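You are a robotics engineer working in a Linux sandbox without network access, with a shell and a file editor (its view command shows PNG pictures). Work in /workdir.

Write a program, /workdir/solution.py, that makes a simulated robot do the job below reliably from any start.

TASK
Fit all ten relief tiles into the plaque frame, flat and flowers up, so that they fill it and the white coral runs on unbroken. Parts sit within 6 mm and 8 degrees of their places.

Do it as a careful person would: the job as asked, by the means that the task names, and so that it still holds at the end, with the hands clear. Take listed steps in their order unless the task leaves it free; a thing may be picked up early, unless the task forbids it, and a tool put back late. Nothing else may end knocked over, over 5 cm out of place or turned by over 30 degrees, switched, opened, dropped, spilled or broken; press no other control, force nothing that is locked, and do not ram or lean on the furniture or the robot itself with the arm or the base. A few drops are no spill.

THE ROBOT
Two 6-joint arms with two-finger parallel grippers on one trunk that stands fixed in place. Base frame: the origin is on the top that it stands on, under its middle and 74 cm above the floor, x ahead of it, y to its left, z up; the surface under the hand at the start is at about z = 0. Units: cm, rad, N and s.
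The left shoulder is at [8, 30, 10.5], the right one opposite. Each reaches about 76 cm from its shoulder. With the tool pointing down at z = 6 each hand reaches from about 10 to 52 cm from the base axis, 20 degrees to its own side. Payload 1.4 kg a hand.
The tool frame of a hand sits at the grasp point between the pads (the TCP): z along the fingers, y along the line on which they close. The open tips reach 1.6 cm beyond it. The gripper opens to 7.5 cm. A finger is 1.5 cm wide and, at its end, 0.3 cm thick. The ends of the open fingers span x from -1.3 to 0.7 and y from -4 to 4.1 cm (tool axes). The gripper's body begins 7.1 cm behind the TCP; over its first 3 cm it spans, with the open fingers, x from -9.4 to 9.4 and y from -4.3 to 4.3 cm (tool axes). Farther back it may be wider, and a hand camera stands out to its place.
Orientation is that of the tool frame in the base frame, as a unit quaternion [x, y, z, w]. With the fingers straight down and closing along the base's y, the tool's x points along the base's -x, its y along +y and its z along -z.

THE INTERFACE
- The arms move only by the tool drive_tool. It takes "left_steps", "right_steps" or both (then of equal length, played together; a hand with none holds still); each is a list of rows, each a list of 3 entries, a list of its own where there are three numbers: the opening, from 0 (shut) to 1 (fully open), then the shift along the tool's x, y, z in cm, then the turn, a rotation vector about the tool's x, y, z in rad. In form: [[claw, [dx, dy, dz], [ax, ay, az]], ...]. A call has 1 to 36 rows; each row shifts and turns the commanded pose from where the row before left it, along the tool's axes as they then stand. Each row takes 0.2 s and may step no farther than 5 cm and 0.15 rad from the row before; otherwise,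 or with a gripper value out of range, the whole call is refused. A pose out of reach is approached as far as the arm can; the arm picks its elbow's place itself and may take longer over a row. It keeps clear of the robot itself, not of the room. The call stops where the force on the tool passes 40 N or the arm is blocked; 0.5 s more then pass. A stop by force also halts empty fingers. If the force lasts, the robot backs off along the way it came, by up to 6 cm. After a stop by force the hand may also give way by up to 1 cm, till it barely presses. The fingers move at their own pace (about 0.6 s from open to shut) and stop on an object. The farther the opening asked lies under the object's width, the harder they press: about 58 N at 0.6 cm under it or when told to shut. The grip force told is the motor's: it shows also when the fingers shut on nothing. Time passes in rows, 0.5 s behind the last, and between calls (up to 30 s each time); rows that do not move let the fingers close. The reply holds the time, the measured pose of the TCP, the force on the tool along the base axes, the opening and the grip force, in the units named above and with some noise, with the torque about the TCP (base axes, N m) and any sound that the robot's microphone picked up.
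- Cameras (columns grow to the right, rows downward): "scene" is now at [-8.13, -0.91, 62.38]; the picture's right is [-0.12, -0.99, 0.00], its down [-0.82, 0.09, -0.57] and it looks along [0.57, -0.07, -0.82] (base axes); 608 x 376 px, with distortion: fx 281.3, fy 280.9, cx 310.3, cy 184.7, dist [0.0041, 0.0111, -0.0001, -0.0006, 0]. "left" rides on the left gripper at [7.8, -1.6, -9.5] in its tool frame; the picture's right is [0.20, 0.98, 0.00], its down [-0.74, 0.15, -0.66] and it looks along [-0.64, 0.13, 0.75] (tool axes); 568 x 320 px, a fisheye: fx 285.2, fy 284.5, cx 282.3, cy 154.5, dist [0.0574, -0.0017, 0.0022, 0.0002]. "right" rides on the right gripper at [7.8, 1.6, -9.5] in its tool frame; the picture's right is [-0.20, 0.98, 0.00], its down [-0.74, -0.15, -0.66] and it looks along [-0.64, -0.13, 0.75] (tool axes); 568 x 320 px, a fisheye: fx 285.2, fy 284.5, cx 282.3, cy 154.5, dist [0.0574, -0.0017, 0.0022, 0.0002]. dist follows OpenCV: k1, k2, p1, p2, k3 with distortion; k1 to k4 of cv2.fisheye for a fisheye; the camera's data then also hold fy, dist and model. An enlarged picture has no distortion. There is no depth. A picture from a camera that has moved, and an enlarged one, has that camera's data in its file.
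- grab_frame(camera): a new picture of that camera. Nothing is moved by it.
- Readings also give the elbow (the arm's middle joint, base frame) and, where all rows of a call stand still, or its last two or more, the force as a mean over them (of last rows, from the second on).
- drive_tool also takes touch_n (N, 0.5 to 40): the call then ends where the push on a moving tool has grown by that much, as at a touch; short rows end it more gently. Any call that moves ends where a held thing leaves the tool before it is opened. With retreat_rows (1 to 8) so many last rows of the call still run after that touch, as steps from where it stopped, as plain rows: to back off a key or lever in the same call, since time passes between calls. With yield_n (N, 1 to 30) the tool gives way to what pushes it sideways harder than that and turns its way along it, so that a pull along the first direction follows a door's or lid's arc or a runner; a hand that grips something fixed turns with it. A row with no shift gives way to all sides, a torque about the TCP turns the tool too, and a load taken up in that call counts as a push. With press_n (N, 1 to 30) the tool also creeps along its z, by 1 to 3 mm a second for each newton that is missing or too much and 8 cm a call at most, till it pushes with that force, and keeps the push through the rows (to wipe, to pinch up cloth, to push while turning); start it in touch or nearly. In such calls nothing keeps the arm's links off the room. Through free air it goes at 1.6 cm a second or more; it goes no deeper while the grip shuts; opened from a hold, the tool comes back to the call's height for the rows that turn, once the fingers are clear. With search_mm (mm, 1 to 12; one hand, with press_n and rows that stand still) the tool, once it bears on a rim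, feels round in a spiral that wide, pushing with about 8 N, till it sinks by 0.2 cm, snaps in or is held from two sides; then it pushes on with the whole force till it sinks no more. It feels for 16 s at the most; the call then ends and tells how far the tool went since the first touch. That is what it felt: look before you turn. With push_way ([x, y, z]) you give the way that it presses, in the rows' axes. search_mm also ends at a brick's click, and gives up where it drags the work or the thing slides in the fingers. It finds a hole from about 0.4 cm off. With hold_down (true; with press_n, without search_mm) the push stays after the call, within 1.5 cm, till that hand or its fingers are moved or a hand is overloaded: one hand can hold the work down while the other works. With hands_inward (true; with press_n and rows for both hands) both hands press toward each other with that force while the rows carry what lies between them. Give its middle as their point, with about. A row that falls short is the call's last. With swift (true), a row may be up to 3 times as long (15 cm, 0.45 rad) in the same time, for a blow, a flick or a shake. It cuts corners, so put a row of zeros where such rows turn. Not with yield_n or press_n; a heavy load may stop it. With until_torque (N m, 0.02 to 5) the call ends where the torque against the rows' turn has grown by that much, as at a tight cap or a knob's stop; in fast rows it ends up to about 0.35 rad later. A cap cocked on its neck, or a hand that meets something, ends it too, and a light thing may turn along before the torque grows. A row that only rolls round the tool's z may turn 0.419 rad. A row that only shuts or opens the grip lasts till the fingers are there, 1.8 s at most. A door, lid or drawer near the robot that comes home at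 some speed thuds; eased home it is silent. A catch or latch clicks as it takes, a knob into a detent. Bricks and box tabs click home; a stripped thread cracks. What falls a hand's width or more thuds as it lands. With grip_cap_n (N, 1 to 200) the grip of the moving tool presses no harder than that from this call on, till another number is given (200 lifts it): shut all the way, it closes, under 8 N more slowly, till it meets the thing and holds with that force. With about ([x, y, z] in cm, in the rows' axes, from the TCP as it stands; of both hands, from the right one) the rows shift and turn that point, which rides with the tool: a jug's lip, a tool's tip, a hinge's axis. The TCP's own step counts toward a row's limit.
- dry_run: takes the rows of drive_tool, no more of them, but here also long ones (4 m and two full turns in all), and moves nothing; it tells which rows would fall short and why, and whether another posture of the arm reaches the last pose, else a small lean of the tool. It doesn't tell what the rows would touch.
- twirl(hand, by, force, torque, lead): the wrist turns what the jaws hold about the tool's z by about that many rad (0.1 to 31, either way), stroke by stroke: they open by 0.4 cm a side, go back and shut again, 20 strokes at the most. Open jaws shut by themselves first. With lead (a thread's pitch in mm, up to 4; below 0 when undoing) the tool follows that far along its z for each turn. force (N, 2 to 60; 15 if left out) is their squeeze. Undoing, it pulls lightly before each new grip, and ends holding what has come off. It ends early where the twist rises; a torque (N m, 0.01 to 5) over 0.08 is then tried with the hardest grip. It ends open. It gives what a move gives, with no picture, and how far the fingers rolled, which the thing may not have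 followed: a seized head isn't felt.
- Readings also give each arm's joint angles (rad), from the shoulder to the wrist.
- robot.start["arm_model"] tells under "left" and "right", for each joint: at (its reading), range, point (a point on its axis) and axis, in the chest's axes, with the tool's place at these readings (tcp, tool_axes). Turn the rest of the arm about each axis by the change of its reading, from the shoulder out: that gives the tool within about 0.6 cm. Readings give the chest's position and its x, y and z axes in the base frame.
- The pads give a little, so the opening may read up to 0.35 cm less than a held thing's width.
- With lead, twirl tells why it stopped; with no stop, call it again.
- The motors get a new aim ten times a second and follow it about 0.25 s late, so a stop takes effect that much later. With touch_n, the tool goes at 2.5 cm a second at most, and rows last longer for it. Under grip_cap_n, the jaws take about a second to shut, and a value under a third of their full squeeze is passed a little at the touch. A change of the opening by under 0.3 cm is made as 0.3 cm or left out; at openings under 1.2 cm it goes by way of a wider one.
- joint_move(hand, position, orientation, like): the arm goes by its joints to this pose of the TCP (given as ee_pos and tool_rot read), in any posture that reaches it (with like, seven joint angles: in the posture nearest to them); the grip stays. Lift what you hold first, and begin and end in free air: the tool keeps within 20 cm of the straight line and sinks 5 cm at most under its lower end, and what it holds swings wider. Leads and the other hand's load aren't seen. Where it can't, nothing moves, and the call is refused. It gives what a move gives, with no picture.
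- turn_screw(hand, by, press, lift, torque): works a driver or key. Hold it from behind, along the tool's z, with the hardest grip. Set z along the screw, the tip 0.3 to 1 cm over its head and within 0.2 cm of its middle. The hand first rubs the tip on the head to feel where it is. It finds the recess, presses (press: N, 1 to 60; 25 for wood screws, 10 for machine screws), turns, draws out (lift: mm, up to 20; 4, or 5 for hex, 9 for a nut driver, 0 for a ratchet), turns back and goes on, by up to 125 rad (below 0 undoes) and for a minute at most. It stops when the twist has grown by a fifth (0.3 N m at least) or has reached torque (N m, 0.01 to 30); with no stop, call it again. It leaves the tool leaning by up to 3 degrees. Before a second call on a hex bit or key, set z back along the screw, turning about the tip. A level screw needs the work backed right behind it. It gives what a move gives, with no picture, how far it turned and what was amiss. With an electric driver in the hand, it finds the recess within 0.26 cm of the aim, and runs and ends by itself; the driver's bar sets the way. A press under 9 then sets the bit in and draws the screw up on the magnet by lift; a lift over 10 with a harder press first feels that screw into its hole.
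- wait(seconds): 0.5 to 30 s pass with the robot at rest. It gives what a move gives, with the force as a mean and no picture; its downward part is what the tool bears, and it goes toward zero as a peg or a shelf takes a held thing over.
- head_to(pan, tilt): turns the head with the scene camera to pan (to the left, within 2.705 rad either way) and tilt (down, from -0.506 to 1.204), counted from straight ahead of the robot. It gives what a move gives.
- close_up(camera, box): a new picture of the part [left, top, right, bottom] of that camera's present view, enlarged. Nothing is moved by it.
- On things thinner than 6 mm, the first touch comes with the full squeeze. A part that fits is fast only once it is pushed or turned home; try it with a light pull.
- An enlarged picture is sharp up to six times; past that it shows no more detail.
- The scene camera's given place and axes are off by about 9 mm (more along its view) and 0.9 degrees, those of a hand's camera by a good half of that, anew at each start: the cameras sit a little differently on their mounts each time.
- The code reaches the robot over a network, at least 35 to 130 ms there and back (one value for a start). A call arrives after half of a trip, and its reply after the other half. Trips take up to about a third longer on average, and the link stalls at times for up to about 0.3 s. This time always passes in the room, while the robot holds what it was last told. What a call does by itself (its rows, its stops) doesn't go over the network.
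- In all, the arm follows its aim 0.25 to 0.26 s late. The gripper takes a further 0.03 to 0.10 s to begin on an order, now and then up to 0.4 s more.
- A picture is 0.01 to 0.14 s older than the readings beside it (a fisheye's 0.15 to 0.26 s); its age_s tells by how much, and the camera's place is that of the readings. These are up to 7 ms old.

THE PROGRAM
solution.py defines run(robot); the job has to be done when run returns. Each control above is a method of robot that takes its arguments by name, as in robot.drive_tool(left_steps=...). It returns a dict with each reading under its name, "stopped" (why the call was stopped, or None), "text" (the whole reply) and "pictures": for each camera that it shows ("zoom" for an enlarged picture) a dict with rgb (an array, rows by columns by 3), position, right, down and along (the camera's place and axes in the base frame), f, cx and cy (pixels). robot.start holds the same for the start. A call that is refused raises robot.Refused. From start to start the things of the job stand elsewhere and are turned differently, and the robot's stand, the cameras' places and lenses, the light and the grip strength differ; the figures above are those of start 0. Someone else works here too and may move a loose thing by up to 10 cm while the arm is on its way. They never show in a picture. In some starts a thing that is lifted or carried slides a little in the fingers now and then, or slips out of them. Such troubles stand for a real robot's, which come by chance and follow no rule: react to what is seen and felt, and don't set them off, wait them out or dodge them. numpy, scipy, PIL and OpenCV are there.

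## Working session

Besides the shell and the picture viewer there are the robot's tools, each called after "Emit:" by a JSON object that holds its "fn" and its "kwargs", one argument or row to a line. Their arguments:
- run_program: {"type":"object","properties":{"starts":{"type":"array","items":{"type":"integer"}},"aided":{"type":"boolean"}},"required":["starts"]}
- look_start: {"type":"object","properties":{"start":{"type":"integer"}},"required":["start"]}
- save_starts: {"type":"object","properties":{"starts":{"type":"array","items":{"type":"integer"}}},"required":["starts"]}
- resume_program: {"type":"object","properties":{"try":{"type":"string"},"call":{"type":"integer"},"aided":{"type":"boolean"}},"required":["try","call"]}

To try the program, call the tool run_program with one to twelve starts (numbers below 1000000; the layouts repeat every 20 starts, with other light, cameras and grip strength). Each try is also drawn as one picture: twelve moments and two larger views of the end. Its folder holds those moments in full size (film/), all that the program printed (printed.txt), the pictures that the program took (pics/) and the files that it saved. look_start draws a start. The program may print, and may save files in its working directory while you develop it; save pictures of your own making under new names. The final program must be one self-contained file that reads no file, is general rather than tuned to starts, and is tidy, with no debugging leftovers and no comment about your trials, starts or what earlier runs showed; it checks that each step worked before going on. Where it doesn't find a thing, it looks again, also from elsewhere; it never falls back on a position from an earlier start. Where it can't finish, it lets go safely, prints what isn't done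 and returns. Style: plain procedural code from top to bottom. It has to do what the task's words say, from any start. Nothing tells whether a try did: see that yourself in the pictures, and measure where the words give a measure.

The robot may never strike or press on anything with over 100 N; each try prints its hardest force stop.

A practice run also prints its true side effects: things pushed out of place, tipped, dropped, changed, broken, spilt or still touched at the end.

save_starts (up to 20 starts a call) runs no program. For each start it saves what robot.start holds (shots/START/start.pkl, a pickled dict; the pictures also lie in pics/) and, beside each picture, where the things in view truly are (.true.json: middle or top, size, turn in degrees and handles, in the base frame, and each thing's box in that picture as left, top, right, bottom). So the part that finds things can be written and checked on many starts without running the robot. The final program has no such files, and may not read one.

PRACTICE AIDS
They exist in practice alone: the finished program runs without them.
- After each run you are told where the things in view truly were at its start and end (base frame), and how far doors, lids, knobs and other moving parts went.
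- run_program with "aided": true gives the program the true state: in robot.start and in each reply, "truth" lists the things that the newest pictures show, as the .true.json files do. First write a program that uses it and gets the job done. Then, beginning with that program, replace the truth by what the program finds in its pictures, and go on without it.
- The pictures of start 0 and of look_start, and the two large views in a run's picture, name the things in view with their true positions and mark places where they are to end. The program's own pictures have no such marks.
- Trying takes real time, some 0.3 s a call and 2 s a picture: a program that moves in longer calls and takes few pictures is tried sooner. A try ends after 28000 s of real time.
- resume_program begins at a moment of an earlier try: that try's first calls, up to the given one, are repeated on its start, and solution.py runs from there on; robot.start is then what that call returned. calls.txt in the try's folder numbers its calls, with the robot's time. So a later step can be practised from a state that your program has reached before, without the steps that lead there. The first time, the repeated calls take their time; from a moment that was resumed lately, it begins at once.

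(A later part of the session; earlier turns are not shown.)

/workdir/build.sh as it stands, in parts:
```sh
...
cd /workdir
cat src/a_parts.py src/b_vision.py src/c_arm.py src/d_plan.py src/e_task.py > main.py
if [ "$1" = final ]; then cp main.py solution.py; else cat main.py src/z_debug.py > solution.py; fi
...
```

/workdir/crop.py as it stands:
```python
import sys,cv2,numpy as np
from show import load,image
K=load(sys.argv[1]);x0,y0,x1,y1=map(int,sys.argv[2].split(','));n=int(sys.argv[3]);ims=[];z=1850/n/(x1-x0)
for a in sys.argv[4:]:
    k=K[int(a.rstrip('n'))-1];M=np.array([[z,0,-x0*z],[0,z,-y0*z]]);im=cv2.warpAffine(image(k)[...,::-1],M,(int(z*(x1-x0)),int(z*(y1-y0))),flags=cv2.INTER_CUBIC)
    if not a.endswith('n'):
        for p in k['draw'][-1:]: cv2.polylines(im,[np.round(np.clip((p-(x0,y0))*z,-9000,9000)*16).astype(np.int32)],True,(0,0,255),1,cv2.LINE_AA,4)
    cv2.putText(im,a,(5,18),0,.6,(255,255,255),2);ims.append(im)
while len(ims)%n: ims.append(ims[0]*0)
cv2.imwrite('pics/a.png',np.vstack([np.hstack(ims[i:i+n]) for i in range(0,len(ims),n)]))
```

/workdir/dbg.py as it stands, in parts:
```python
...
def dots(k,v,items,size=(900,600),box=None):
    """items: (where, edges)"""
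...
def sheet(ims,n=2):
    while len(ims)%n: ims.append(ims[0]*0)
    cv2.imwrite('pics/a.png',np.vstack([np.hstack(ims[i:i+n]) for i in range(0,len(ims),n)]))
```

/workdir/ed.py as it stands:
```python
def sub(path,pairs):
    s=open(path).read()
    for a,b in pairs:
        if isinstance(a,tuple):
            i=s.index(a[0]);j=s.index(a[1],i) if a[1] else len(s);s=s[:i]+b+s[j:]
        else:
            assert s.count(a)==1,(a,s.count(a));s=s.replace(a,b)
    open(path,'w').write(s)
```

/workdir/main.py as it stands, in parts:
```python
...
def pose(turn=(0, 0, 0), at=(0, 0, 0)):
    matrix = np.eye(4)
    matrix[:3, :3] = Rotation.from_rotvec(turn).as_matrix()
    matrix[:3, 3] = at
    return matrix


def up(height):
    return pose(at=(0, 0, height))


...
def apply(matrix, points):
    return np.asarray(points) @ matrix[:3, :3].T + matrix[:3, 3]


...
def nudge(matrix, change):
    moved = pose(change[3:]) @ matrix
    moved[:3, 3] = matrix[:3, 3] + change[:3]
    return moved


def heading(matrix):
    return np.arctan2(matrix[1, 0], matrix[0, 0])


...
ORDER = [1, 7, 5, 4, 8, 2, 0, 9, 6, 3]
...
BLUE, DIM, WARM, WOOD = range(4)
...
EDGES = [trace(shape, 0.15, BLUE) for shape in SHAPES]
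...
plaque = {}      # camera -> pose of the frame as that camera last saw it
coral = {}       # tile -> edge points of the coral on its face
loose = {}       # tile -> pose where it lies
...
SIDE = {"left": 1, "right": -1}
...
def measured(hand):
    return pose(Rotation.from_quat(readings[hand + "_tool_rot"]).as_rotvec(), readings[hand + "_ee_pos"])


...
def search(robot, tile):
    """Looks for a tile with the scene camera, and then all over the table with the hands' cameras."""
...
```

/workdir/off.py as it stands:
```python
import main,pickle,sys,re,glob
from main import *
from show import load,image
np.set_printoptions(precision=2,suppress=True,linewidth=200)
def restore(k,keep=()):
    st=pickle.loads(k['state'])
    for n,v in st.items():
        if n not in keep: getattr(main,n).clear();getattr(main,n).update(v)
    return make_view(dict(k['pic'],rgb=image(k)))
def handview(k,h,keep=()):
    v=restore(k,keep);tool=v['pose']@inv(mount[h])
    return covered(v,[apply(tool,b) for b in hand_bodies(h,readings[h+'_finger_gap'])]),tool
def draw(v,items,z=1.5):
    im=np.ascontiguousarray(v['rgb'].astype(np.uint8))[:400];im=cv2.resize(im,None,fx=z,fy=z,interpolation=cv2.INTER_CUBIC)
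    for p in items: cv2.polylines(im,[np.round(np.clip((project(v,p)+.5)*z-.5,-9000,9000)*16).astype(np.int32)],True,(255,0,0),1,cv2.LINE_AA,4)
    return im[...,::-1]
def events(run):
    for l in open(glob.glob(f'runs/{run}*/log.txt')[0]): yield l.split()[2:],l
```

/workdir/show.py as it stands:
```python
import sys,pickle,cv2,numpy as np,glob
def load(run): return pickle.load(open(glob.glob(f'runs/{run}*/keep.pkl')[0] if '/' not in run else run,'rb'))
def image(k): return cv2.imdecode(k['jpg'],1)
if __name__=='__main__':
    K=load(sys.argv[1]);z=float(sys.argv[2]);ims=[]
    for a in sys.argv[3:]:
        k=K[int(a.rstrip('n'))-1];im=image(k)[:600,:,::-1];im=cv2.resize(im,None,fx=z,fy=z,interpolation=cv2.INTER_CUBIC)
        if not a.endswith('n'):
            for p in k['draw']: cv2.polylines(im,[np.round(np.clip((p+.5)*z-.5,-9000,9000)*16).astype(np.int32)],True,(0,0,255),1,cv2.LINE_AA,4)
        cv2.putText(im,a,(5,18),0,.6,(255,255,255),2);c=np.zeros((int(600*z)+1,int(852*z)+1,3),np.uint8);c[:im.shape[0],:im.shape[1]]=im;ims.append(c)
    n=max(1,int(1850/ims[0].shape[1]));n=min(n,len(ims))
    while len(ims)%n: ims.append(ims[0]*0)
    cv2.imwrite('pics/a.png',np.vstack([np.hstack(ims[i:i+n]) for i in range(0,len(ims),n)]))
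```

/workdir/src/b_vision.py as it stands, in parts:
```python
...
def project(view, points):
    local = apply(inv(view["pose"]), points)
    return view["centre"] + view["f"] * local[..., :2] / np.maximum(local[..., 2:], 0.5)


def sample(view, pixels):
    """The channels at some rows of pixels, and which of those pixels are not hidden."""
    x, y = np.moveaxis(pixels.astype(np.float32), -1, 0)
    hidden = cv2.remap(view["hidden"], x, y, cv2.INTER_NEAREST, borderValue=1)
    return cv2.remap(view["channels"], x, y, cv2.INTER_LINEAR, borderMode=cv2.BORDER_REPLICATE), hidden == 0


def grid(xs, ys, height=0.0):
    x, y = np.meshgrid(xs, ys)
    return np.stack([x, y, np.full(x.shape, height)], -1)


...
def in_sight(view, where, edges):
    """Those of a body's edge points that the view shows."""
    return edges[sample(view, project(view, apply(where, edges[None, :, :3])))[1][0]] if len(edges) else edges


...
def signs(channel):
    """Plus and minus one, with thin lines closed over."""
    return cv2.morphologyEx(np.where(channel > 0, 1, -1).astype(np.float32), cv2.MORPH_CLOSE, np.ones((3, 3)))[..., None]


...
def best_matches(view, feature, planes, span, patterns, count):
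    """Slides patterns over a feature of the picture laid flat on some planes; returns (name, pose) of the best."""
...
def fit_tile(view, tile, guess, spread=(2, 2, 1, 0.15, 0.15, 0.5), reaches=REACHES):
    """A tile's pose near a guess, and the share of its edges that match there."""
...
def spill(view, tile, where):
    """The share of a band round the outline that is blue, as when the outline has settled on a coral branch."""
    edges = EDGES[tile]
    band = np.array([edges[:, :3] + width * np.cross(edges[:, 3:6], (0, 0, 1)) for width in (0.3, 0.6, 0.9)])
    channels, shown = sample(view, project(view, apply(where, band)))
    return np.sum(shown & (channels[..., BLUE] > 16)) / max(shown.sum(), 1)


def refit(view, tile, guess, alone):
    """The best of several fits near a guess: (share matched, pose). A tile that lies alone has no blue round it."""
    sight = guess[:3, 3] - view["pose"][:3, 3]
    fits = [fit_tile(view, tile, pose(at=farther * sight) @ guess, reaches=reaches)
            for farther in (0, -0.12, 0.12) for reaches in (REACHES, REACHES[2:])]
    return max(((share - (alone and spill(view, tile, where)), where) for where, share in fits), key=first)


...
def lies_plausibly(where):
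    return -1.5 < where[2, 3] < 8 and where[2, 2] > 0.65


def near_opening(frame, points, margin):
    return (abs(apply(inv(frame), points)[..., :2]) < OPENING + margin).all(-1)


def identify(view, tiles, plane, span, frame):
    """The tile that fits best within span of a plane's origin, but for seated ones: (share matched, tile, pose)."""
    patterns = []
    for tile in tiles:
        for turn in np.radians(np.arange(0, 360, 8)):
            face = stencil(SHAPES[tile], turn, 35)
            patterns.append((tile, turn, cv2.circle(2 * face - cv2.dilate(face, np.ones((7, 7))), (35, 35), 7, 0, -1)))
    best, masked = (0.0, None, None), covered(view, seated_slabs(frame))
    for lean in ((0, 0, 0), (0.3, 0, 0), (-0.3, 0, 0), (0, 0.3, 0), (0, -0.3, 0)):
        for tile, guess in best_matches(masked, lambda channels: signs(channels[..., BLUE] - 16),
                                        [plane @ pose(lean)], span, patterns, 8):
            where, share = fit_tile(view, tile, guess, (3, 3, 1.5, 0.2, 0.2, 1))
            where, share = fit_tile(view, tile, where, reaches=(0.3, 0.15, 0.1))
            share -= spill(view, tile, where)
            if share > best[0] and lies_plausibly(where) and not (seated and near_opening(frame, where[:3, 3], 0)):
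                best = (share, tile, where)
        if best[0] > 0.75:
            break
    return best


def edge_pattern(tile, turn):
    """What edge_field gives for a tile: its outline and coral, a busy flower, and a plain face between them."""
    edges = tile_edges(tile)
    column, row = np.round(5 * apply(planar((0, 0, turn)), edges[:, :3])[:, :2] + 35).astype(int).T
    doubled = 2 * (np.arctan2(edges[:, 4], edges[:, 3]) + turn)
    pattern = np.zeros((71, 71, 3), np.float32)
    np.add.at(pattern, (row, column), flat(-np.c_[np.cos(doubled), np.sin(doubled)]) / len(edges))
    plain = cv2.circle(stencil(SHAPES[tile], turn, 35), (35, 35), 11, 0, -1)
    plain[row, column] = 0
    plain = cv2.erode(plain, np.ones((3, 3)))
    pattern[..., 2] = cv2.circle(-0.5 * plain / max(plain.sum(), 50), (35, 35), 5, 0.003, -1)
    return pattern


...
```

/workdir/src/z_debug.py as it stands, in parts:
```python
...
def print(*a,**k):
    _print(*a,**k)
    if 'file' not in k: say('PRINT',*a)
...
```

```bash
cd /workdir && python3 crop.py 010_start4 0,0,852,620 2 54 55 && grep -n "p54\|p55\|p53" runs/010_start4/log.txt | cut -c1-170
```

```text
98: 228.4 c153   identify p53 [ 18.28 -12.6 ] 0.82 5 [ 13.4  -23.81   0.11   8.17  25.12]
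99: 228.4 c153   sight 5 p53 share 0.82/17 [ 13.4  -23.81   0.11   8.17  25.12] in tips [ -8.17 -11.74   5.38] F [1.4, 1.0, 0.3] 0
101: 230.6 c156   identify p54 [ 13.4  -23.81] 0.50 5 [ 11.8  -20.25  -0.12  15.35  21.87]
102: 230.6 c156   sight 5 p54 share 0.50/81 [ 11.8  -20.25  -0.12  15.35  21.87] in tips [ 1.07 -2.    9.96] F [-0.6, -0.6, 1.4] 0
104: 237.2 c159   identify p55 [ 11.8  -20.25] 0.81 5 [ 18.43 -15.02   1.74   4.4   42.48]
105: 237.2 c159   sight 5 p55 share 0.81/17 [ 18.43 -15.02   1.74   4.4   42.48] in tips [-6.64 -2.94  5.74] F [-0.3, -2.3, -1.5] 69
```

View /workdir/pics/a.png

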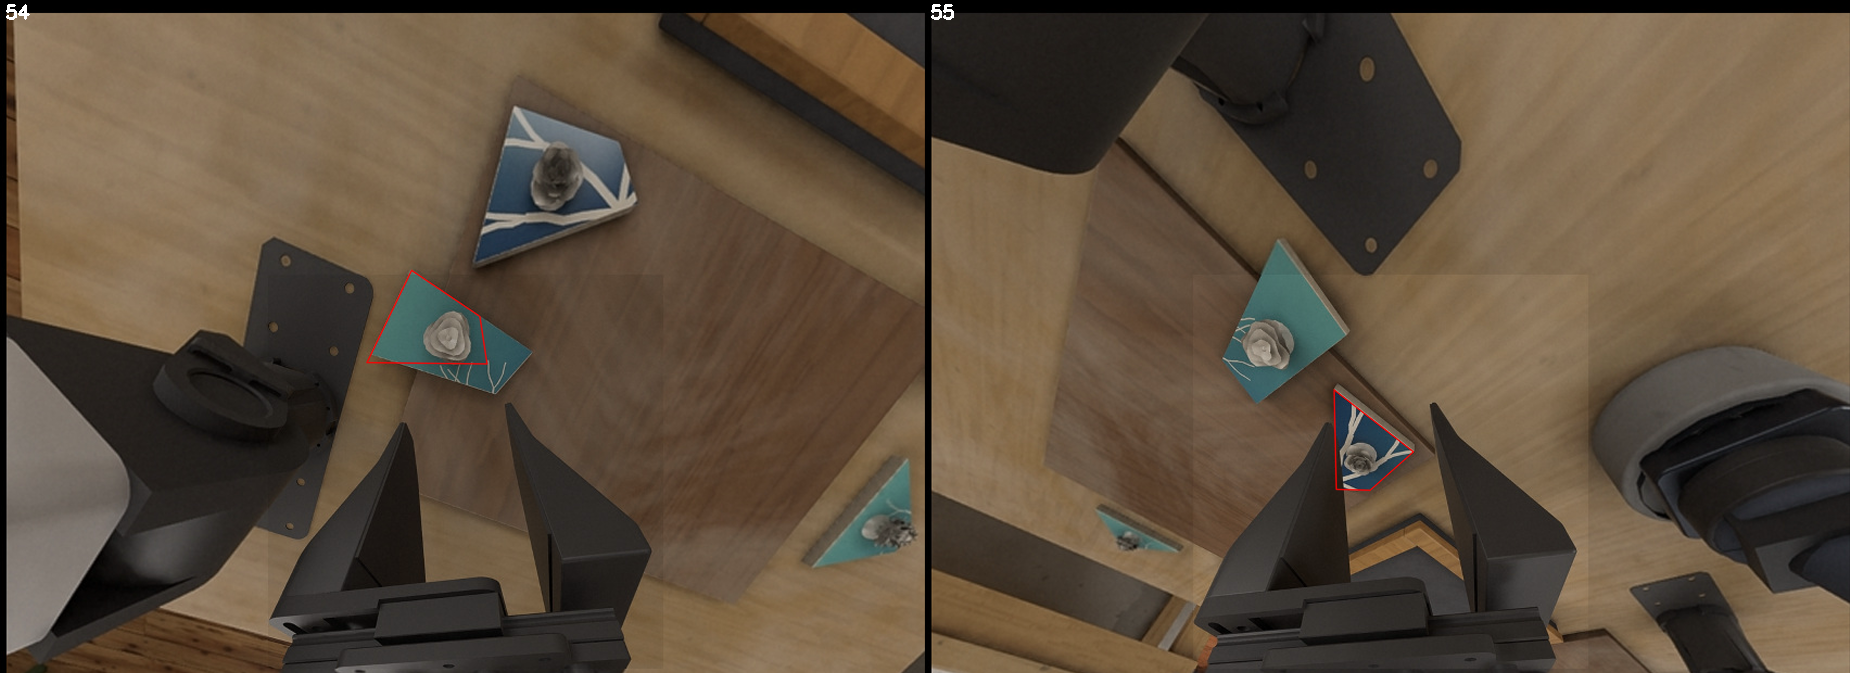

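```bash
cd /workdir && python3 crop.py 010_start4 0,0,852,620 2 53 53n && sed -n 94,104p runs/010_start4/log.txt | cut -c1-190; grep identify runs/010_start4/log.txt | head -11 | cut -c1-120
```

```text
 210.6 c147     lie 7 off [-0.06  0.03  0.11] z -0.01..0.02 entry [ 0.45 -0.01  0.  ] clear -0.06 of 0.07
 210.6 c147   judge left 7 p52 share 0.87/1 OK
 210.6 c147 SEATED 7 1:[-0.03 -0.27  0.26] 7:[0.02 0.03 0.13]
 212.3 c148 choose 5 ['left', 'right'] 0 cost 0.46 right lean -5 q [ 0.49 -0.2   2.49  0.81  0.28 -1.38] None tile [ 18.28 -12.6    0.38  11.63  38.64]
 228.4 c153   identify p53 [ 18.28 -12.6 ] 0.82 5 [ 13.4  -23.81   0.11   8.17  25.12]
 228.4 c153   sight 5 p53 share 0.82/17 [ 13.4  -23.81   0.11   8.17  25.12] in tips [ -8.17 -11.74   5.38] F [1.4, 1.0, 0.3] 0
 228.4 c153 choose 5 ['right'] 0 cost 8.60 right lean -21 q [-0.32 -0.19  2.63  1.07  0.33 -0.56] None tile [ 13.4  -23.81   0.11   8.17  25.12]
 230.6 c156   identify p54 [ 13.4  -23.81] 0.50 5 [ 11.8  -20.25  -0.12  15.35  21.87]
 230.6 c156   sight 5 p54 share 0.50/81 [ 11.8  -20.25  -0.12  15.35  21.87] in tips [ 1.07 -2.    9.96] F [-0.6, -0.6, 1.4] 0
 230.6 c156 choose 5 ['right'] 0 cost 11.08 right lean -21 q [ 1.18 -0.21  2.48  1.01 -0.11 -0.13] None tile [ 11.8  -20.25  -0.12  15.35  21.87]
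 237.2 c159   identify p55 [ 11.8  -20.25] 0.81 5 [ 18.43 -15.02   1.74   4.4   42.48]
  54.0 c30   identify p12 [ 29.59 -22.12] 0.87 7 [  29.8   -22.34    0.77    0.61 -132.7 ]
  54.0 c31   identify p13 [ 51.77 -21.68] 0.98 8 [ 52.35 -21.96   0.85   0.53  88.73]
  54.0 c32   identify p14 [ 16.59 -18.01] 0.97 6 [ 15.74 -22.1    1.26   0.5   80.62]
  54.0 c33   identify p15 [48.99 -6.82] 0.89 9 [ 49.53  -7.     0.76  12.24 -52.24]
  54.0 c34   identify p16 [51.69 25.98] 0.92 4 [51.96 25.9   1.3   0.21 10.41]
  54.0 c35   identify p17 [20.19 35.06] 0.96 1 [  19.81   34.41    2.11    0.17 -114.1 ]
  54.0 c36   identify p18 [32.88 40.52] 0.90 2 [ 32.95  40.46   1.33   0.6  -65.18]
  54.0 c37   identify p19 [15.67 53.49] 0.90 0 [  15.62   52.69    1.83    0.16 -110.37]
  54.0 c38   identify p20 [42.13 55.86] 0.95 3 [ 42.31  55.76   1.36   8.24 170.67]
  54.0 c42   identify p22 [ 18.28 -11.53] 0.69 5 [ 18.28 -12.6    0.38  11.63  38.64]
 127.1 c89   identify p36 [ 29.8  -22.34] 0.79 7 [  28.96  -23.43    1.16    3.97 -129.98]
```

View /workdir/pics/a.png

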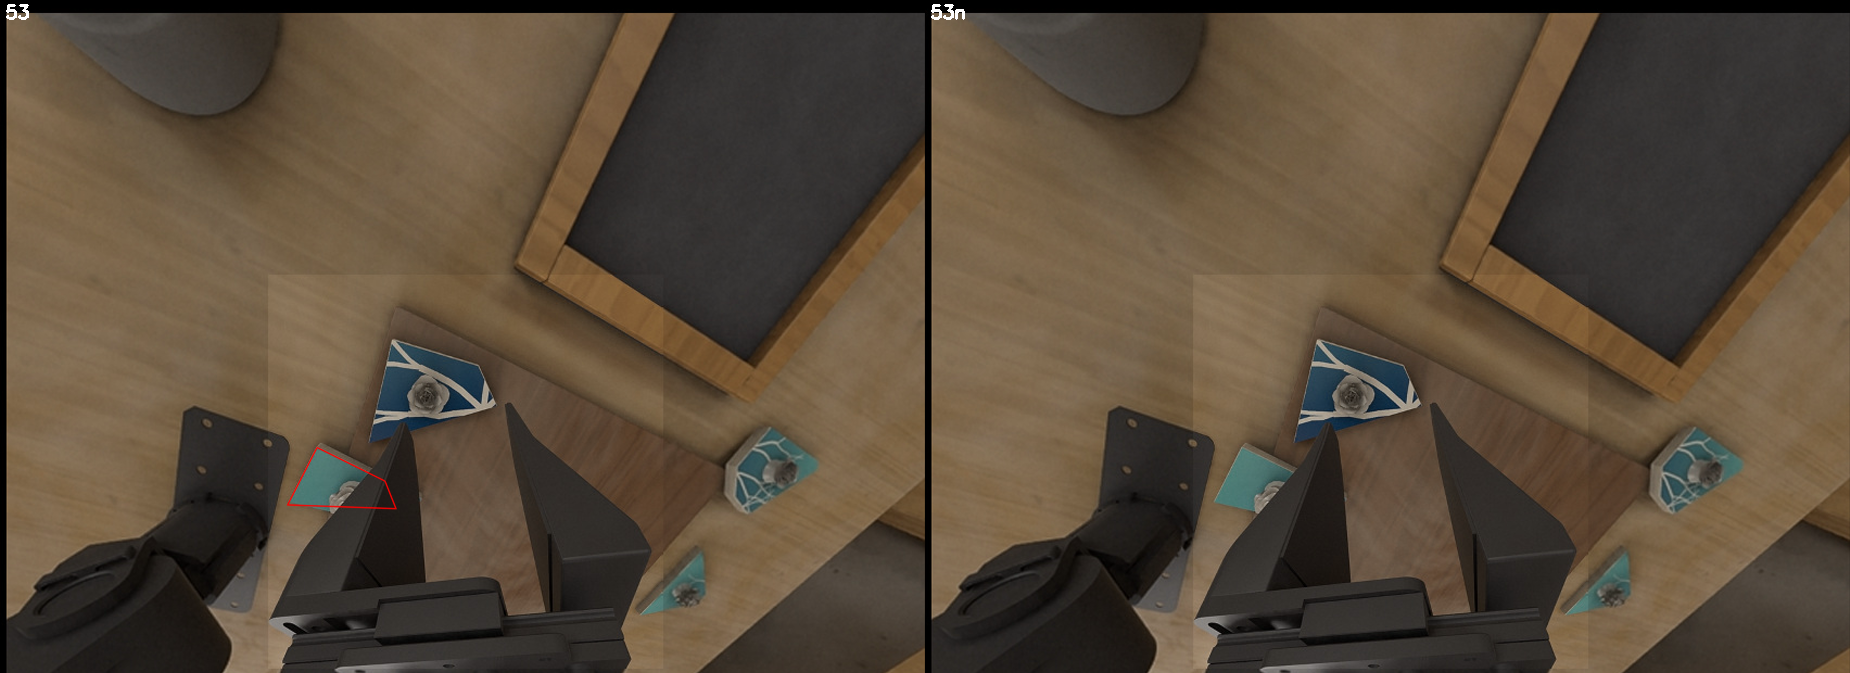

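```bash
cd /workdir && cat > /tmp/e.py <<'EOF'
from ed import sub
sub('src/b_vision.py',[
('''    """The share of a band round the outline that is blue, as when the outline has settled on a coral branch."""''',
 '''    """What it costs that there is blue round the outline, as when that has settled on a coral branch."""'''),
('return np.sum(shown & (channels[..., BLUE] > 16)) / max(shown.sum(), 1)','return 3 * np.sum(shown & (channels[..., BLUE] > 16)) / max(shown.sum(), 1)'),
(('    for lean in ((0, 0, 0), (0.3','def edge_pattern'),'''    leans = [pose(lean) for lean in ((0.3, 0, 0), (-0.3, 0, 0), (0, 0.3, 0), (0, -0.3, 0))]
    for change in [up(0), up(2.5), up(-2.5)] + leans:
        for tile, guess in best_matches(masked, lambda channels: signs(channels[..., BLUE] - 16),
                                        [plane @ change], span, patterns, 8):
            where, _ = fit_tile(view, tile, guess, (3, 3, 1.5, 0.2, 0.2, 1))
            where, share = fit_tile(view, tile, where, reaches=(0.3, 0.15, 0.1))
            shown = len(in_sight(view, where, EDGES[tile])) / len(EDGES[tile])
            share = share * np.sqrt(shown) - spill(view, tile, where)
            if share > best[0] and lies_plausibly(where) and not (seated and near_opening(frame, where[:3, 3], 0)):
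                best = (share, tile, where)
        if best[0] > 0.75:
            break
    return best


'''),
])
EOF
python3 /tmp/e.py; ./build.sh; cat > idf.py <<'EOF'
from dbg import *
import time
cv2.setNumThreads(1)
out=[]
for run in sys.argv[1:]:
    K=load(run)
    for w,l in events(run):
        if w and w[0]=='identify':
            i=int(w[1][1:]);k=K[i-1];v=restore(k)
            a=re.findall(r'\[([^\]]*)\]',l);p=np.array(a[0].split(),float);m=re.search(r'\] ([\d.]+) (\w+)',l);os_,ot=float(m[1]),m[2]
            old=np.array(a[1].split(),float) if len(a)>1 else None
            scene=v['pose'][2,3]>45
            if scene: tiles=[t for t in ORDER if t not in seated];plane=pose(at=(*p,1.3));span=6;fr=plaque['scene']
            else:
                h=min(SIDE,key=lambda h:norm(measured(h)[:3,3]-v['pose'][:3,3]));v,_=handview(k,h)
                if ot=='None' or int(ot) not in loose: continue
                tiles=[int(ot)];plane=pose(at=loose[int(ot)][:3,3]);span=14;fr=plaque.get(h,plaque['scene'])
                if run=='016_start11': coral.pop(5,None)
            t0=time.time();s,t,wh=identify(v,tiles,plane,span,fr);dt=time.time()-t0
            d=norm(wh[:3,3]-old[:3]) if wh is not None and old is not None else -1
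            out.append((scene,os_,s,dt))
            if str(t)!=ot or d>1 or s<0.7: print(run,i,'scene' if scene else 'hand','old',ot,os_,'new',t,'%.2f d %.1f'%(s,d),None if wh is None else wh[:3,3],'%.1fs'%dt)
R=np.array(out)
for s in (0,1): m=R[:,0]==s;print(s,m.sum(),np.percentile(R[m,1],[0,10,50]),np.percentile(R[m,2],[0,10,50]),R[m,3].mean())
EOF
(python3 idf.py 016_start11 016_start12 010_start1 010_start2 > o1.txt 2>&1 &  python3 idf.py 016_start6 016_start13 010_start3 010_start4 > o2.txt 2>&1; wait); cat o1.txt o2.txt; python3 sp.py 016_start11 | cut -c1-100 | awk 'NR<12 || NR>38'
```

```text
016_start11 209 hand old 5 0.65 new 5 0.78 d 3.8 [ 22.99 -11.24   2.57] 0.2s
016_start11 210 hand old 5 0.63 new 5 0.75 d 2.7 [ 23.16 -11.21   2.51] 0.2s
016_start12 57 hand old 5 0.67 new 5 0.67 d 0.3 [25.26 -9.05  1.94] 0.7s
010_start1 232 scene old 2 0.88 new None 0.00 d -1.0 None 1.0s
010_start2 25 scene old 8 0.44 new 8 0.40 d 0.1 [49.78 62.12  0.86] 3.0s
010_start2 27 scene old 6 0.5 new 6 0.48 d 0.2 [45.54 59.74  2.53] 3.0s
010_start2 174 scene old 0 0.85 new None 0.00 d -1.0 None 1.7s
010_start2 175 scene old 0 0.37 new 0 0.37 d 0.0 [49.   63.77  0.9 ] 1.6s
010_start2 177 scene old 3 0.51 new None 0.00 d -1.0 None 1.7s
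010_start2 178 scene old 3 0.66 new 3 0.32 d 5.7 [49.87 63.42 -1.21] 1.6s
010_start2 180 scene old 0 0.86 new None 0.00 d -1.0 None 1.6s
010_start2 181 scene old 3 0.49 new None 0.00 d -1.0 None 1.6s
010_start2 193 hand old 3 0.1 new 3 0.07 d 0.1 [63.6  63.67  0.97] 0.2s
010_start2 197 scene old 0 0.84 new None 0.00 d -1.0 None 1.8s
010_start2 200 scene old 9 0.83 new None 0.00 d -1.0 None 1.8s
010_start2 202 scene old 2 0.46 new None 0.00 d -1.0 None 1.7s
010_start2 222 hand old 3 0.54 new 3 0.56 d 0.0 [ 29.83 -11.89   2.05] 0.5s
010_start2 248 scene old 0 0.84 new None 0.00 d -1.0 None 1.5s
010_start2 250 scene old 2 0.44 new None 0.00 d -1.0 None 1.5s
010_start2 251 scene old 0 0.85 new None 0.00 d -1.0 None 1.4s
010_start2 253 scene old 0 0.85 new None 0.00 d -1.0 None 1.4s
010_start2 254 scene old 0 0.48 new None 0.00 d -1.0 None 1.4s
010_start2 255 hand old 2 0.89 new None 0.00 d -1.0 None 0.7s
010_start2 256 hand old 0 0.86 new None 0.00 d -1.0 None 0.8s
010_start2 257 hand old 9 0.85 new None 0.00 d -1.0 None 0.9s
0 48 [0.1  0.64 0.89] [0.   0.63 0.88] 0.2001184274752935
1 57 [0.37 0.5  0.88] [0.   0.   0.89] 0.9040864183191668
010_start3 17 scene old 5 0.18 new 8 0.13 d 2.2 [-4.95  2.12  3.07] 2.9s
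010_start3 267 scene old 0 0.85 new None 0.00 d -1.0 None 1.7s
010_start3 268 scene old 2 0.12 new 2 0.12 d 0.2 [-4.62  2.62  0.48] 1.6s
010_start3 270 scene old 0 0.85 new None 0.00 d -1.0 None 1.7s
010_start3 272 scene old 2 0.24 new None 0.00 d -1.0 None 1.7s
010_start3 273 scene old None 0.0 new None 0.00 d -1.0 None 1.0s
010_start3 274 hand old 7 0.87 new None 0.00 d -1.0 None 1.0s
010_start3 275 hand old 2 0.39 new None 0.00 d -1.0 None 0.8s
010_start3 279 scene old 0 0.85 new None 0.00 d -1.0 None 1.7s
010_start3 280 scene old 2 0.05 new 0 0.09 d 6.4 [-4.67  2.53  2.25] 1.6s
010_start3 282 scene old 0 0.86 new None 0.00 d -1.0 None 1.7s
010_start3 284 scene old 2 0.24 new None 0.00 d -1.0 None 1.6s
010_start3 285 scene old None 0.0 new None 0.00 d -1.0 None 1.0s
010_start3 294 hand old 2 0.42 new None 0.00 d -1.0 None 0.8s
010_start3 298 scene old 0 0.85 new None 0.00 d -1.0 None 1.7s
010_start3 299 scene old 2 0.13 new 2 0.09 d 0.4 [-5.11  2.21  1.54] 1.6s
010_start3 301 scene old 0 0.85 new None 0.00 d -1.0 None 1.7s
010_start3 303 scene old 0 0.29 new None 0.00 d -1.0 None 1.7s
010_start3 304 scene old None 0.0 new None 0.00 d -1.0 None 1.0s
010_start3 320 hand old 0 0.86 new None 0.00 d -1.0 None 0.8s
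010_start3 321 hand old 9 0.78 new None 0.00 d -1.0 None 0.9s
010_start3 325 scene old 0 0.85 new None 0.00 d -1.0 None 1.7s
010_start3 326 scene old 2 0.04 new 2 0.03 d 1.2 [-4.16 -3.44  3.81] 1.6s
010_start3 328 scene old 0 0.86 new None 0.00 d -1.0 None 1.6s
010_start3 330 scene old 0 0.29 new None 0.00 d -1.0 None 1.6s
010_start3 331 scene old None 0.0 new None 0.00 d -1.0 None 1.0s
010_start3 332 hand old 7 0.89 new None 0.00 d -1.0 None 1.0s
010_start3 336 scene old 0 0.85 new None 0.00 d -1.0 None 1.7s
010_start3 337 scene old 0 0.13 new 0 0.11 d 0.0 [-4.49  2.28  2.16] 1.5s
010_start3 339 scene old 0 0.85 new None 0.00 d -1.0 None 1.6s
010_start3 341 scene old 0 0.27 new None 0.00 d -1.0 None 1.5s
010_start3 342 scene old None 0.0 new None 0.00 d -1.0 None 0.9s
010_start3 352 hand old 2 0.32 new None 0.00 d -1.0 None 0.7s
010_start3 356 scene old 0 0.85 new None 0.00 d -1.0 None 1.6s
010_start3 357 scene old 0 0.06 new 2 0.09 d 4.3 [-4.61  2.39  3.67] 1.6s
010_start3 359 scene old 0 0.85 new None 0.00 d -1.0 None 1.6s
010_start3 361 scene old 0 0.27 new None 0.00 d -1.0 None 1.6s
010_start3 362 scene old None 0.0 new None 0.00 d -1.0 None 0.9s
010_start3 371 hand old 2 0.53 new None 0.00 d -1.0 None 0.7s
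010_start3 372 hand old 2 0.42 new None 0.00 d -1.0 None 0.7s
010_start3 373 hand old 2 0.51 new None 0.00 d -1.0 None 0.7s
010_start3 374 hand old 2 0.56 new None 0.00 d -1.0 None 0.7s
010_start3 375 hand old 2 0.53 new None 0.00 d -1.0 None 0.7s
010_start3 376 hand old 2 0.49 new None 0.00 d -1.0 None 0.7s
010_start3 418 hand old 2 0.58 new None 0.00 d -1.0 None 0.8s
010_start3 419 hand old 2 0.56 new None 0.00 d -1.0 None 0.8s
010_start3 420 hand old 2 0.52 new None 0.00 d -1.0 None 0.8s
010_start3 421 hand old 2 0.47 new None 0.00 d -1.0 None 0.7s
010_start3 423 hand old 2 0.84 new None 0.00 d -1.0 None 0.7s
010_start3 562 hand old 2 0.33 new None 0.00 d -1.0 None 0.7s
010_start3 566 scene old 0 0.86 new None 0.00 d -1.0 None 2.4s
010_start3 567 scene old 8 0.13 new 8 0.09 d 0.2 [-4.79  2.2   0.78] 2.2s
010_start3 569 scene old 0 0.85 new None 0.00 d -1.0 None 2.4s
010_start3 571 scene old 0 0.84 new None 0.00 d -1.0 None 2.3s
010_start3 572 scene old None 0.0 new None 0.00 d -1.0 None 1.6s
010_start3 581 hand old 2 0.34 new None 0.00 d -1.0 None 0.8s
010_start3 582 hand old 0 0.84 new None 0.00 d -1.0 None 0.8s
010_start3 583 hand old 9 0.75 new None 0.00 d -1.0 None 0.9s
010_start3 584 hand old 3 0.91 new None 0.00 d -1.0 None 0.7s
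010_start3 588 scene old 0 0.85 new None 0.00 d -1.0 None 2.4s
010_start3 589 scene old 8 0.14 new 8 0.09 d 1.3 [-4.93  1.99  1.71] 2.2s
010_start3 591 scene old 0 0.85 new None 0.00 d -1.0 None 2.3s
010_start3 593 scene old 0 0.84 new None 0.00 d -1.0 None 2.3s
010_start3 594 scene old None 0.0 new None 0.00 d -1.0 None 1.7s
010_start3 595 hand old 7 0.88 new None 0.00 d -1.0 None 1.0s
010_start3 596 hand old 4 0.3 new None 0.00 d -1.0 None 0.8s
010_start3 600 scene old 0 0.86 new None 0.00 d -1.0 None 2.4s
010_start3 601 scene old 8 0.13 new 8 0.10 d 1.6 [-4.28  1.51 -0.47] 2.2s
010_start3 603 scene old 0 0.85 new None 0.00 d -1.0 None 2.5s
010_start3 605 scene old 0 0.83 new None 0.00 d -1.0 None 2.4s
010_start3 606 scene old None 0.0 new None 0.00 d -1.0 None 1.7s
010_start3 622 hand old 8 0.81 new None 0.00 d -1.0 None 0.8s
010_start3 625 hand old 8 0.33 new None 0.00 d -1.0 None 0.8s
010_start3 648 hand old 8 0.79 new None 0.00 d -1.0 None 0.8s
010_start3 678 hand old 8 0.43 new None 0.00 d -1.0 None 0.8s
010_start3 682 scene old 3 0.33 new None 0.00 d -1.0 None 2.7s
010_start3 683 scene old 8 0.16 new 8 0.13 d 0.2 [-4.91  1.49  1.21] 2.5s
010_start3 685 scene old 0 0.35 new None 0.00 d -1.0 None 2.7s
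010_start3 687 scene old 2 0.32 new None 0.00 d -1.0 None 2.6s
010_start3 688 scene old None 0.0 new None 0.00 d -1.0 None 2.0s
010_start3 697 hand old 8 0.39 new None 0.00 d -1.0 None 0.8s
010_start3 701 scene old 0 0.34 new None 0.00 d -1.0 None 2.7s
010_start3 702 scene old 8 0.19 new 8 0.14 d 0.1 [-5.17  1.45  1.55] 2.5s
010_start3 704 scene old 0 0.34 new None 0.00 d -1.0 None 2.7s
010_start3 706 scene old 0 0.35 new None 0.00 d -1.0 None 2.6s
010_start3 707 scene old None 0.0 new None 0.00 d -1.0 None 1.9s
010_start3 723 hand old 8 0.48 new None 0.00 d -1.0 None 0.7s
010_start3 724 hand old 8 0.44 new None 0.00 d -1.0 None 0.7s
010_start3 728 scene old 0 0.34 new None 0.00 d -1.0 None 2.6s
010_start3 729 scene old 8 0.16 new 8 0.10 d 1.1 [-5.88  1.4   1.02] 2.5s
010_start3 731 scene old 0 0.34 new None 0.00 d -1.0 None 2.7s
010_start3 733 scene old 0 0.26 new None 0.00 d -1.0 None 2.6s
010_start3 734 scene old None 0.0 new None 0.00 d -1.0 None 2.0s
010_start3 748 hand old 2 0.4 new None 0.00 d -1.0 None 0.8s
010_start3 752 scene old 0 0.33 new None 0.00 d -1.0 None 2.7s
010_start3 753 scene old 8 0.17 new 8 0.13 d 0.1 [-4.82  1.49  1.21] 2.5s
010_start3 755 scene old 0 0.35 new None 0.00 d -1.0 None 2.6s
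010_start3 757 scene old 2 0.24 new None 0.00 d -1.0 None 2.6s
010_start3 758 scene old None 0.0 new None 0.00 d -1.0 None 1.9s
010_start3 773 hand old 2 0.46 new None 0.00 d -1.0 None 0.8s
010_start3 774 hand old 2 0.37 new None 0.00 d -1.0 None 0.8s
010_start3 778 scene old 2 0.3 new None 0.00 d -1.0 None 2.7s
010_start3 779 scene old 8 0.11 new 8 0.10 d 0.0 [-4.67  1.99  1.89] 2.5s
010_start3 781 scene old 0 0.35 new None 0.00 d -1.0 None 2.6s
010_start3 783 scene old 3 0.25 new None 0.00 d -1.0 None 2.6s
010_start3 784 scene old None 0.0 new None 0.00 d -1.0 None 2.0s
010_start3 800 hand old 0 0.44 new None 0.00 d -1.0 None 0.8s
010_start3 804 scene old 0 0.34 new None 0.00 d -1.0 None 2.7s
010_start3 805 scene old 8 0.13 new 8 0.10 d 2.1 [-4.8   2.08  3.07] 2.5s
010_start3 807 scene old 0 0.35 new None 0.00 d -1.0 None 2.7s
010_start3 809 scene old 3 0.25 new None 0.00 d -1.0 None 2.8s
010_start3 810 scene old None 0.0 new None 0.00 d -1.0 None 2.0s
010_start3 826 hand old 9 0.23 new None 0.00 d -1.0 None 1.0s
010_start3 830 scene old 0 0.34 new None 0.00 d -1.0 None 2.8s
010_start3 831 scene old 8 0.14 new 6 0.10 d 1.1 [-5.27  3.04  1.94] 2.6s
010_start3 833 scene old 0 0.35 new None 0.00 d -1.0 None 2.7s
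010_start3 835 scene old 0 0.35 new None 0.00 d -1.0 None 2.8s
010_start3 836 scene old None 0.0 new None 0.00 d -1.0 None 2.0s
010_start3 852 hand old 6 0.92 new None 0.00 d -1.0 None 0.8s
010_start3 853 hand old 3 0.94 new None 0.00 d -1.0 None 0.8s
010_start3 857 scene old 0 0.33 new None 0.00 d -1.0 None 2.6s
010_start3 858 scene old 8 0.13 new 8 0.13 d 1.7 [-5.02  1.53 -0.27] 2.4s
010_start3 860 scene old 0 0.35 new None 0.00 d -1.0 None 2.5s
010_start3 862 scene old 2 0.25 new None 0.00 d -1.0 None 2.4s
010_start3 863 scene old None 0.0 new None 0.00 d -1.0 None 1.7s
010_start4 22 scene old 5 0.69 new 5 0.50 d 3.0 [ 17.21 -12.08   3.14] 3.0s
010_start4 53 hand old 5 0.82 new 5 0.63 d 11.2 [ 16.66 -13.21   1.57] 0.7s
010_start4 54 hand old 5 0.5 new 5 0.09 d 3.3 [ 12.99 -21.06   2.8 ] 0.8s
010_start4 55 hand old 5 0.81 new 5 0.73 d 10.1 [ 15.34 -24.34   4.2 ] 0.8s
010_start4 174 scene old 0 0.85 new None 0.00 d -1.0 None 1.7s
010_start4 178 scene old 0 0.46 new None 0.00 d -1.0 None 1.6s
010_start4 209 scene old 0 0.84 new None 0.00 d -1.0 None 1.8s
010_start4 211 scene old 9 0.87 new None 0.00 d -1.0 None 1.8s
010_start4 213 scene old 0 0.84 new None 0.00 d -1.0 None 1.8s
010_start4 227 hand old 0 0.86 new None 0.00 d -1.0 None 0.9s
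010_start4 228 hand old 9 0.92 new None 0.00 d -1.0 None 1.0s
010_start4 232 scene old 2 0.88 new None 0.00 d -1.0 None 1.0s
0 87 [0.23 0.4  0.87] [0.   0.   0.72] 0.48205498169208394
1 133 [0.   0.   0.69] [0. 0. 0.] 1.6024400775593923
016_start11 54 5 refit 0.76 best 0.76 spill 0.00 apart 0.01 vs old 3.88 [ 23.84 -10.92   2.49]
016_start11 55 5 refit 0.12 best 0.70 spill 0.00 apart 5.48 vs old 2.54 [ 23.78 -11.02   2.23]
016_start11 56 5 refit 0.17 best 0.69 spill 0.00 apart 2.99 vs old 2.61 [ 23.76 -11.16   2.5 ]
016_start11 57 5 refit 0.04 best 0.72 spill 0.00 apart 3.11 vs old 2.71 [ 23.79 -11.14   2.48]
016_start11 58 5 refit 0.09 best 0.69 spill 0.00 apart 2.98 vs old 2.57 [ 23.62 -10.97   1.88]
016_start11 59 5 refit -0.04 best 0.76 spill 0.00 apart 3.70 vs old 3.45 [ 23.8  -11.1    2.43]
016_start11 60 5 refit 0.23 best 0.69 spill 0.00 apart 3.08 vs old 2.57 [ 23.89 -11.07   2.42]
016_start11 61 5 refit 0.06 best 0.70 spill 0.00 apart 3.02 vs old 2.67 [ 23.93 -11.07   2.45]
016_start11 62 5 refit 0.28 best 0.70 spill 0.00 apart 0.57 vs old 2.56 [ 23.58 -10.94   1.81]
016_start11 63 5 refit 0.04 best 0.76 spill 0.00 apart 3.99 vs old 3.45 [ 23.64 -11.05   2.46]
016_start11 64 5 refit 0.19 best 0.70 spill 0.00 apart 2.90 vs old 2.56 [ 23.7  -11.07   2.4 ]
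016_start11 212 5 refit 0.34 best 0.74 spill 0.00 apart 0.94 vs old 2.77 [ 22.76 -11.05   1.88]
016_start11 213 5 refit 0.12 best 0.76 spill 0.00 apart 4.01 vs old 3.37 [ 23.06 -10.93   2.48]
016_start11 214 5 refit 0.09 best 0.71 spill 0.00 apart 3.00 vs old 2.52 [ 23.14 -10.93   2.47]
016_start11 215 5 refit 0.01 best 0.72 spill 0.00 apart 3.17 vs old 2.73 [ 22.97 -10.99   2.46]
016_start11 216 5 refit 0.09 best 0.69 spill 0.00 apart 2.96 vs old 2.56 [ 22.81 -10.78   1.81]
97 time 0.043402969222707845
0 [0.81 0.82 0.82] spill [0. 0. 0.]
1 [0.95 0.95 0.98] spill [0. 0. 0.]
2 [0.91 0.91 0.92] spill [0. 0. 0.]
3 [0.94 0.94 0.94] spill [0. 0. 0.]
4 [0.82 0.83 0.85] spill [0. 0. 0.]
5 [0.69 0.69 0.72] spill [0. 0. 0.]
6 [0.85 0.86 0.95] spill [0. 0. 0.]
7 [0.85 0.85 0.88] spill [0. 0. 0.]
8 [0.88 0.93 0.95] spill [0. 0. 0.]
9 [0.81 0.83 0.9 ] spill [0. 0. 0.]
```

```bash
cd /workdir && cat > /tmp/m.py <<'EOF'
from dbg import *
K=load('010_start4');ims=[]
for i in (53,54,55):
    k=K[i-1];v,_=handview(k,'right')
    best=(0,)
    rng=np.random.default_rng(0)
    for n in range(150):
        g=nudge(pose((0,0,np.radians(41)),(17.5,-14,1.7)),rng.normal(0,(1.5,1.5,1,.05,.05,.08)))
        s,w=refit(v,5,g,True)
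        if s>best[0]: best=(s,w)
    w=best[1];print(i,best[0],w[:3,3],np.degrees(heading(w)),w[2,2],spill(v,5,w))
    ims.append(dots(k,v,[(w,EDGES[5])],(600,500)))
    steps=np.arange(-75,75)/5
    ch,sh=sample(v,project(v,apply(pose(at=loose[5][:3,3]),grid(steps,steps))))
    im=((signs(ch[...,BLUE]-16)*sh[...,None]+1)*127).astype(np.uint8).repeat(3,2);ims.append(cv2.resize(im,(600,500),interpolation=0))
sheet(ims[::2]+ims[1::2],3)
EOF
python3 /tmp/m.py
```

```text
53 0.7128758123024674 [ 16.66 -13.21   1.59] 42.152376359415 0.9990966252228559 0.0
54 0.42955339730615066 [ 15.86 -11.17   2.71] 42.17425454755369 0.9997078976328119 0.0
55 0.8524578036310774 [ 18.44 -15.01   1.74] 42.20886540183689 0.9970805807651905 0.0
```

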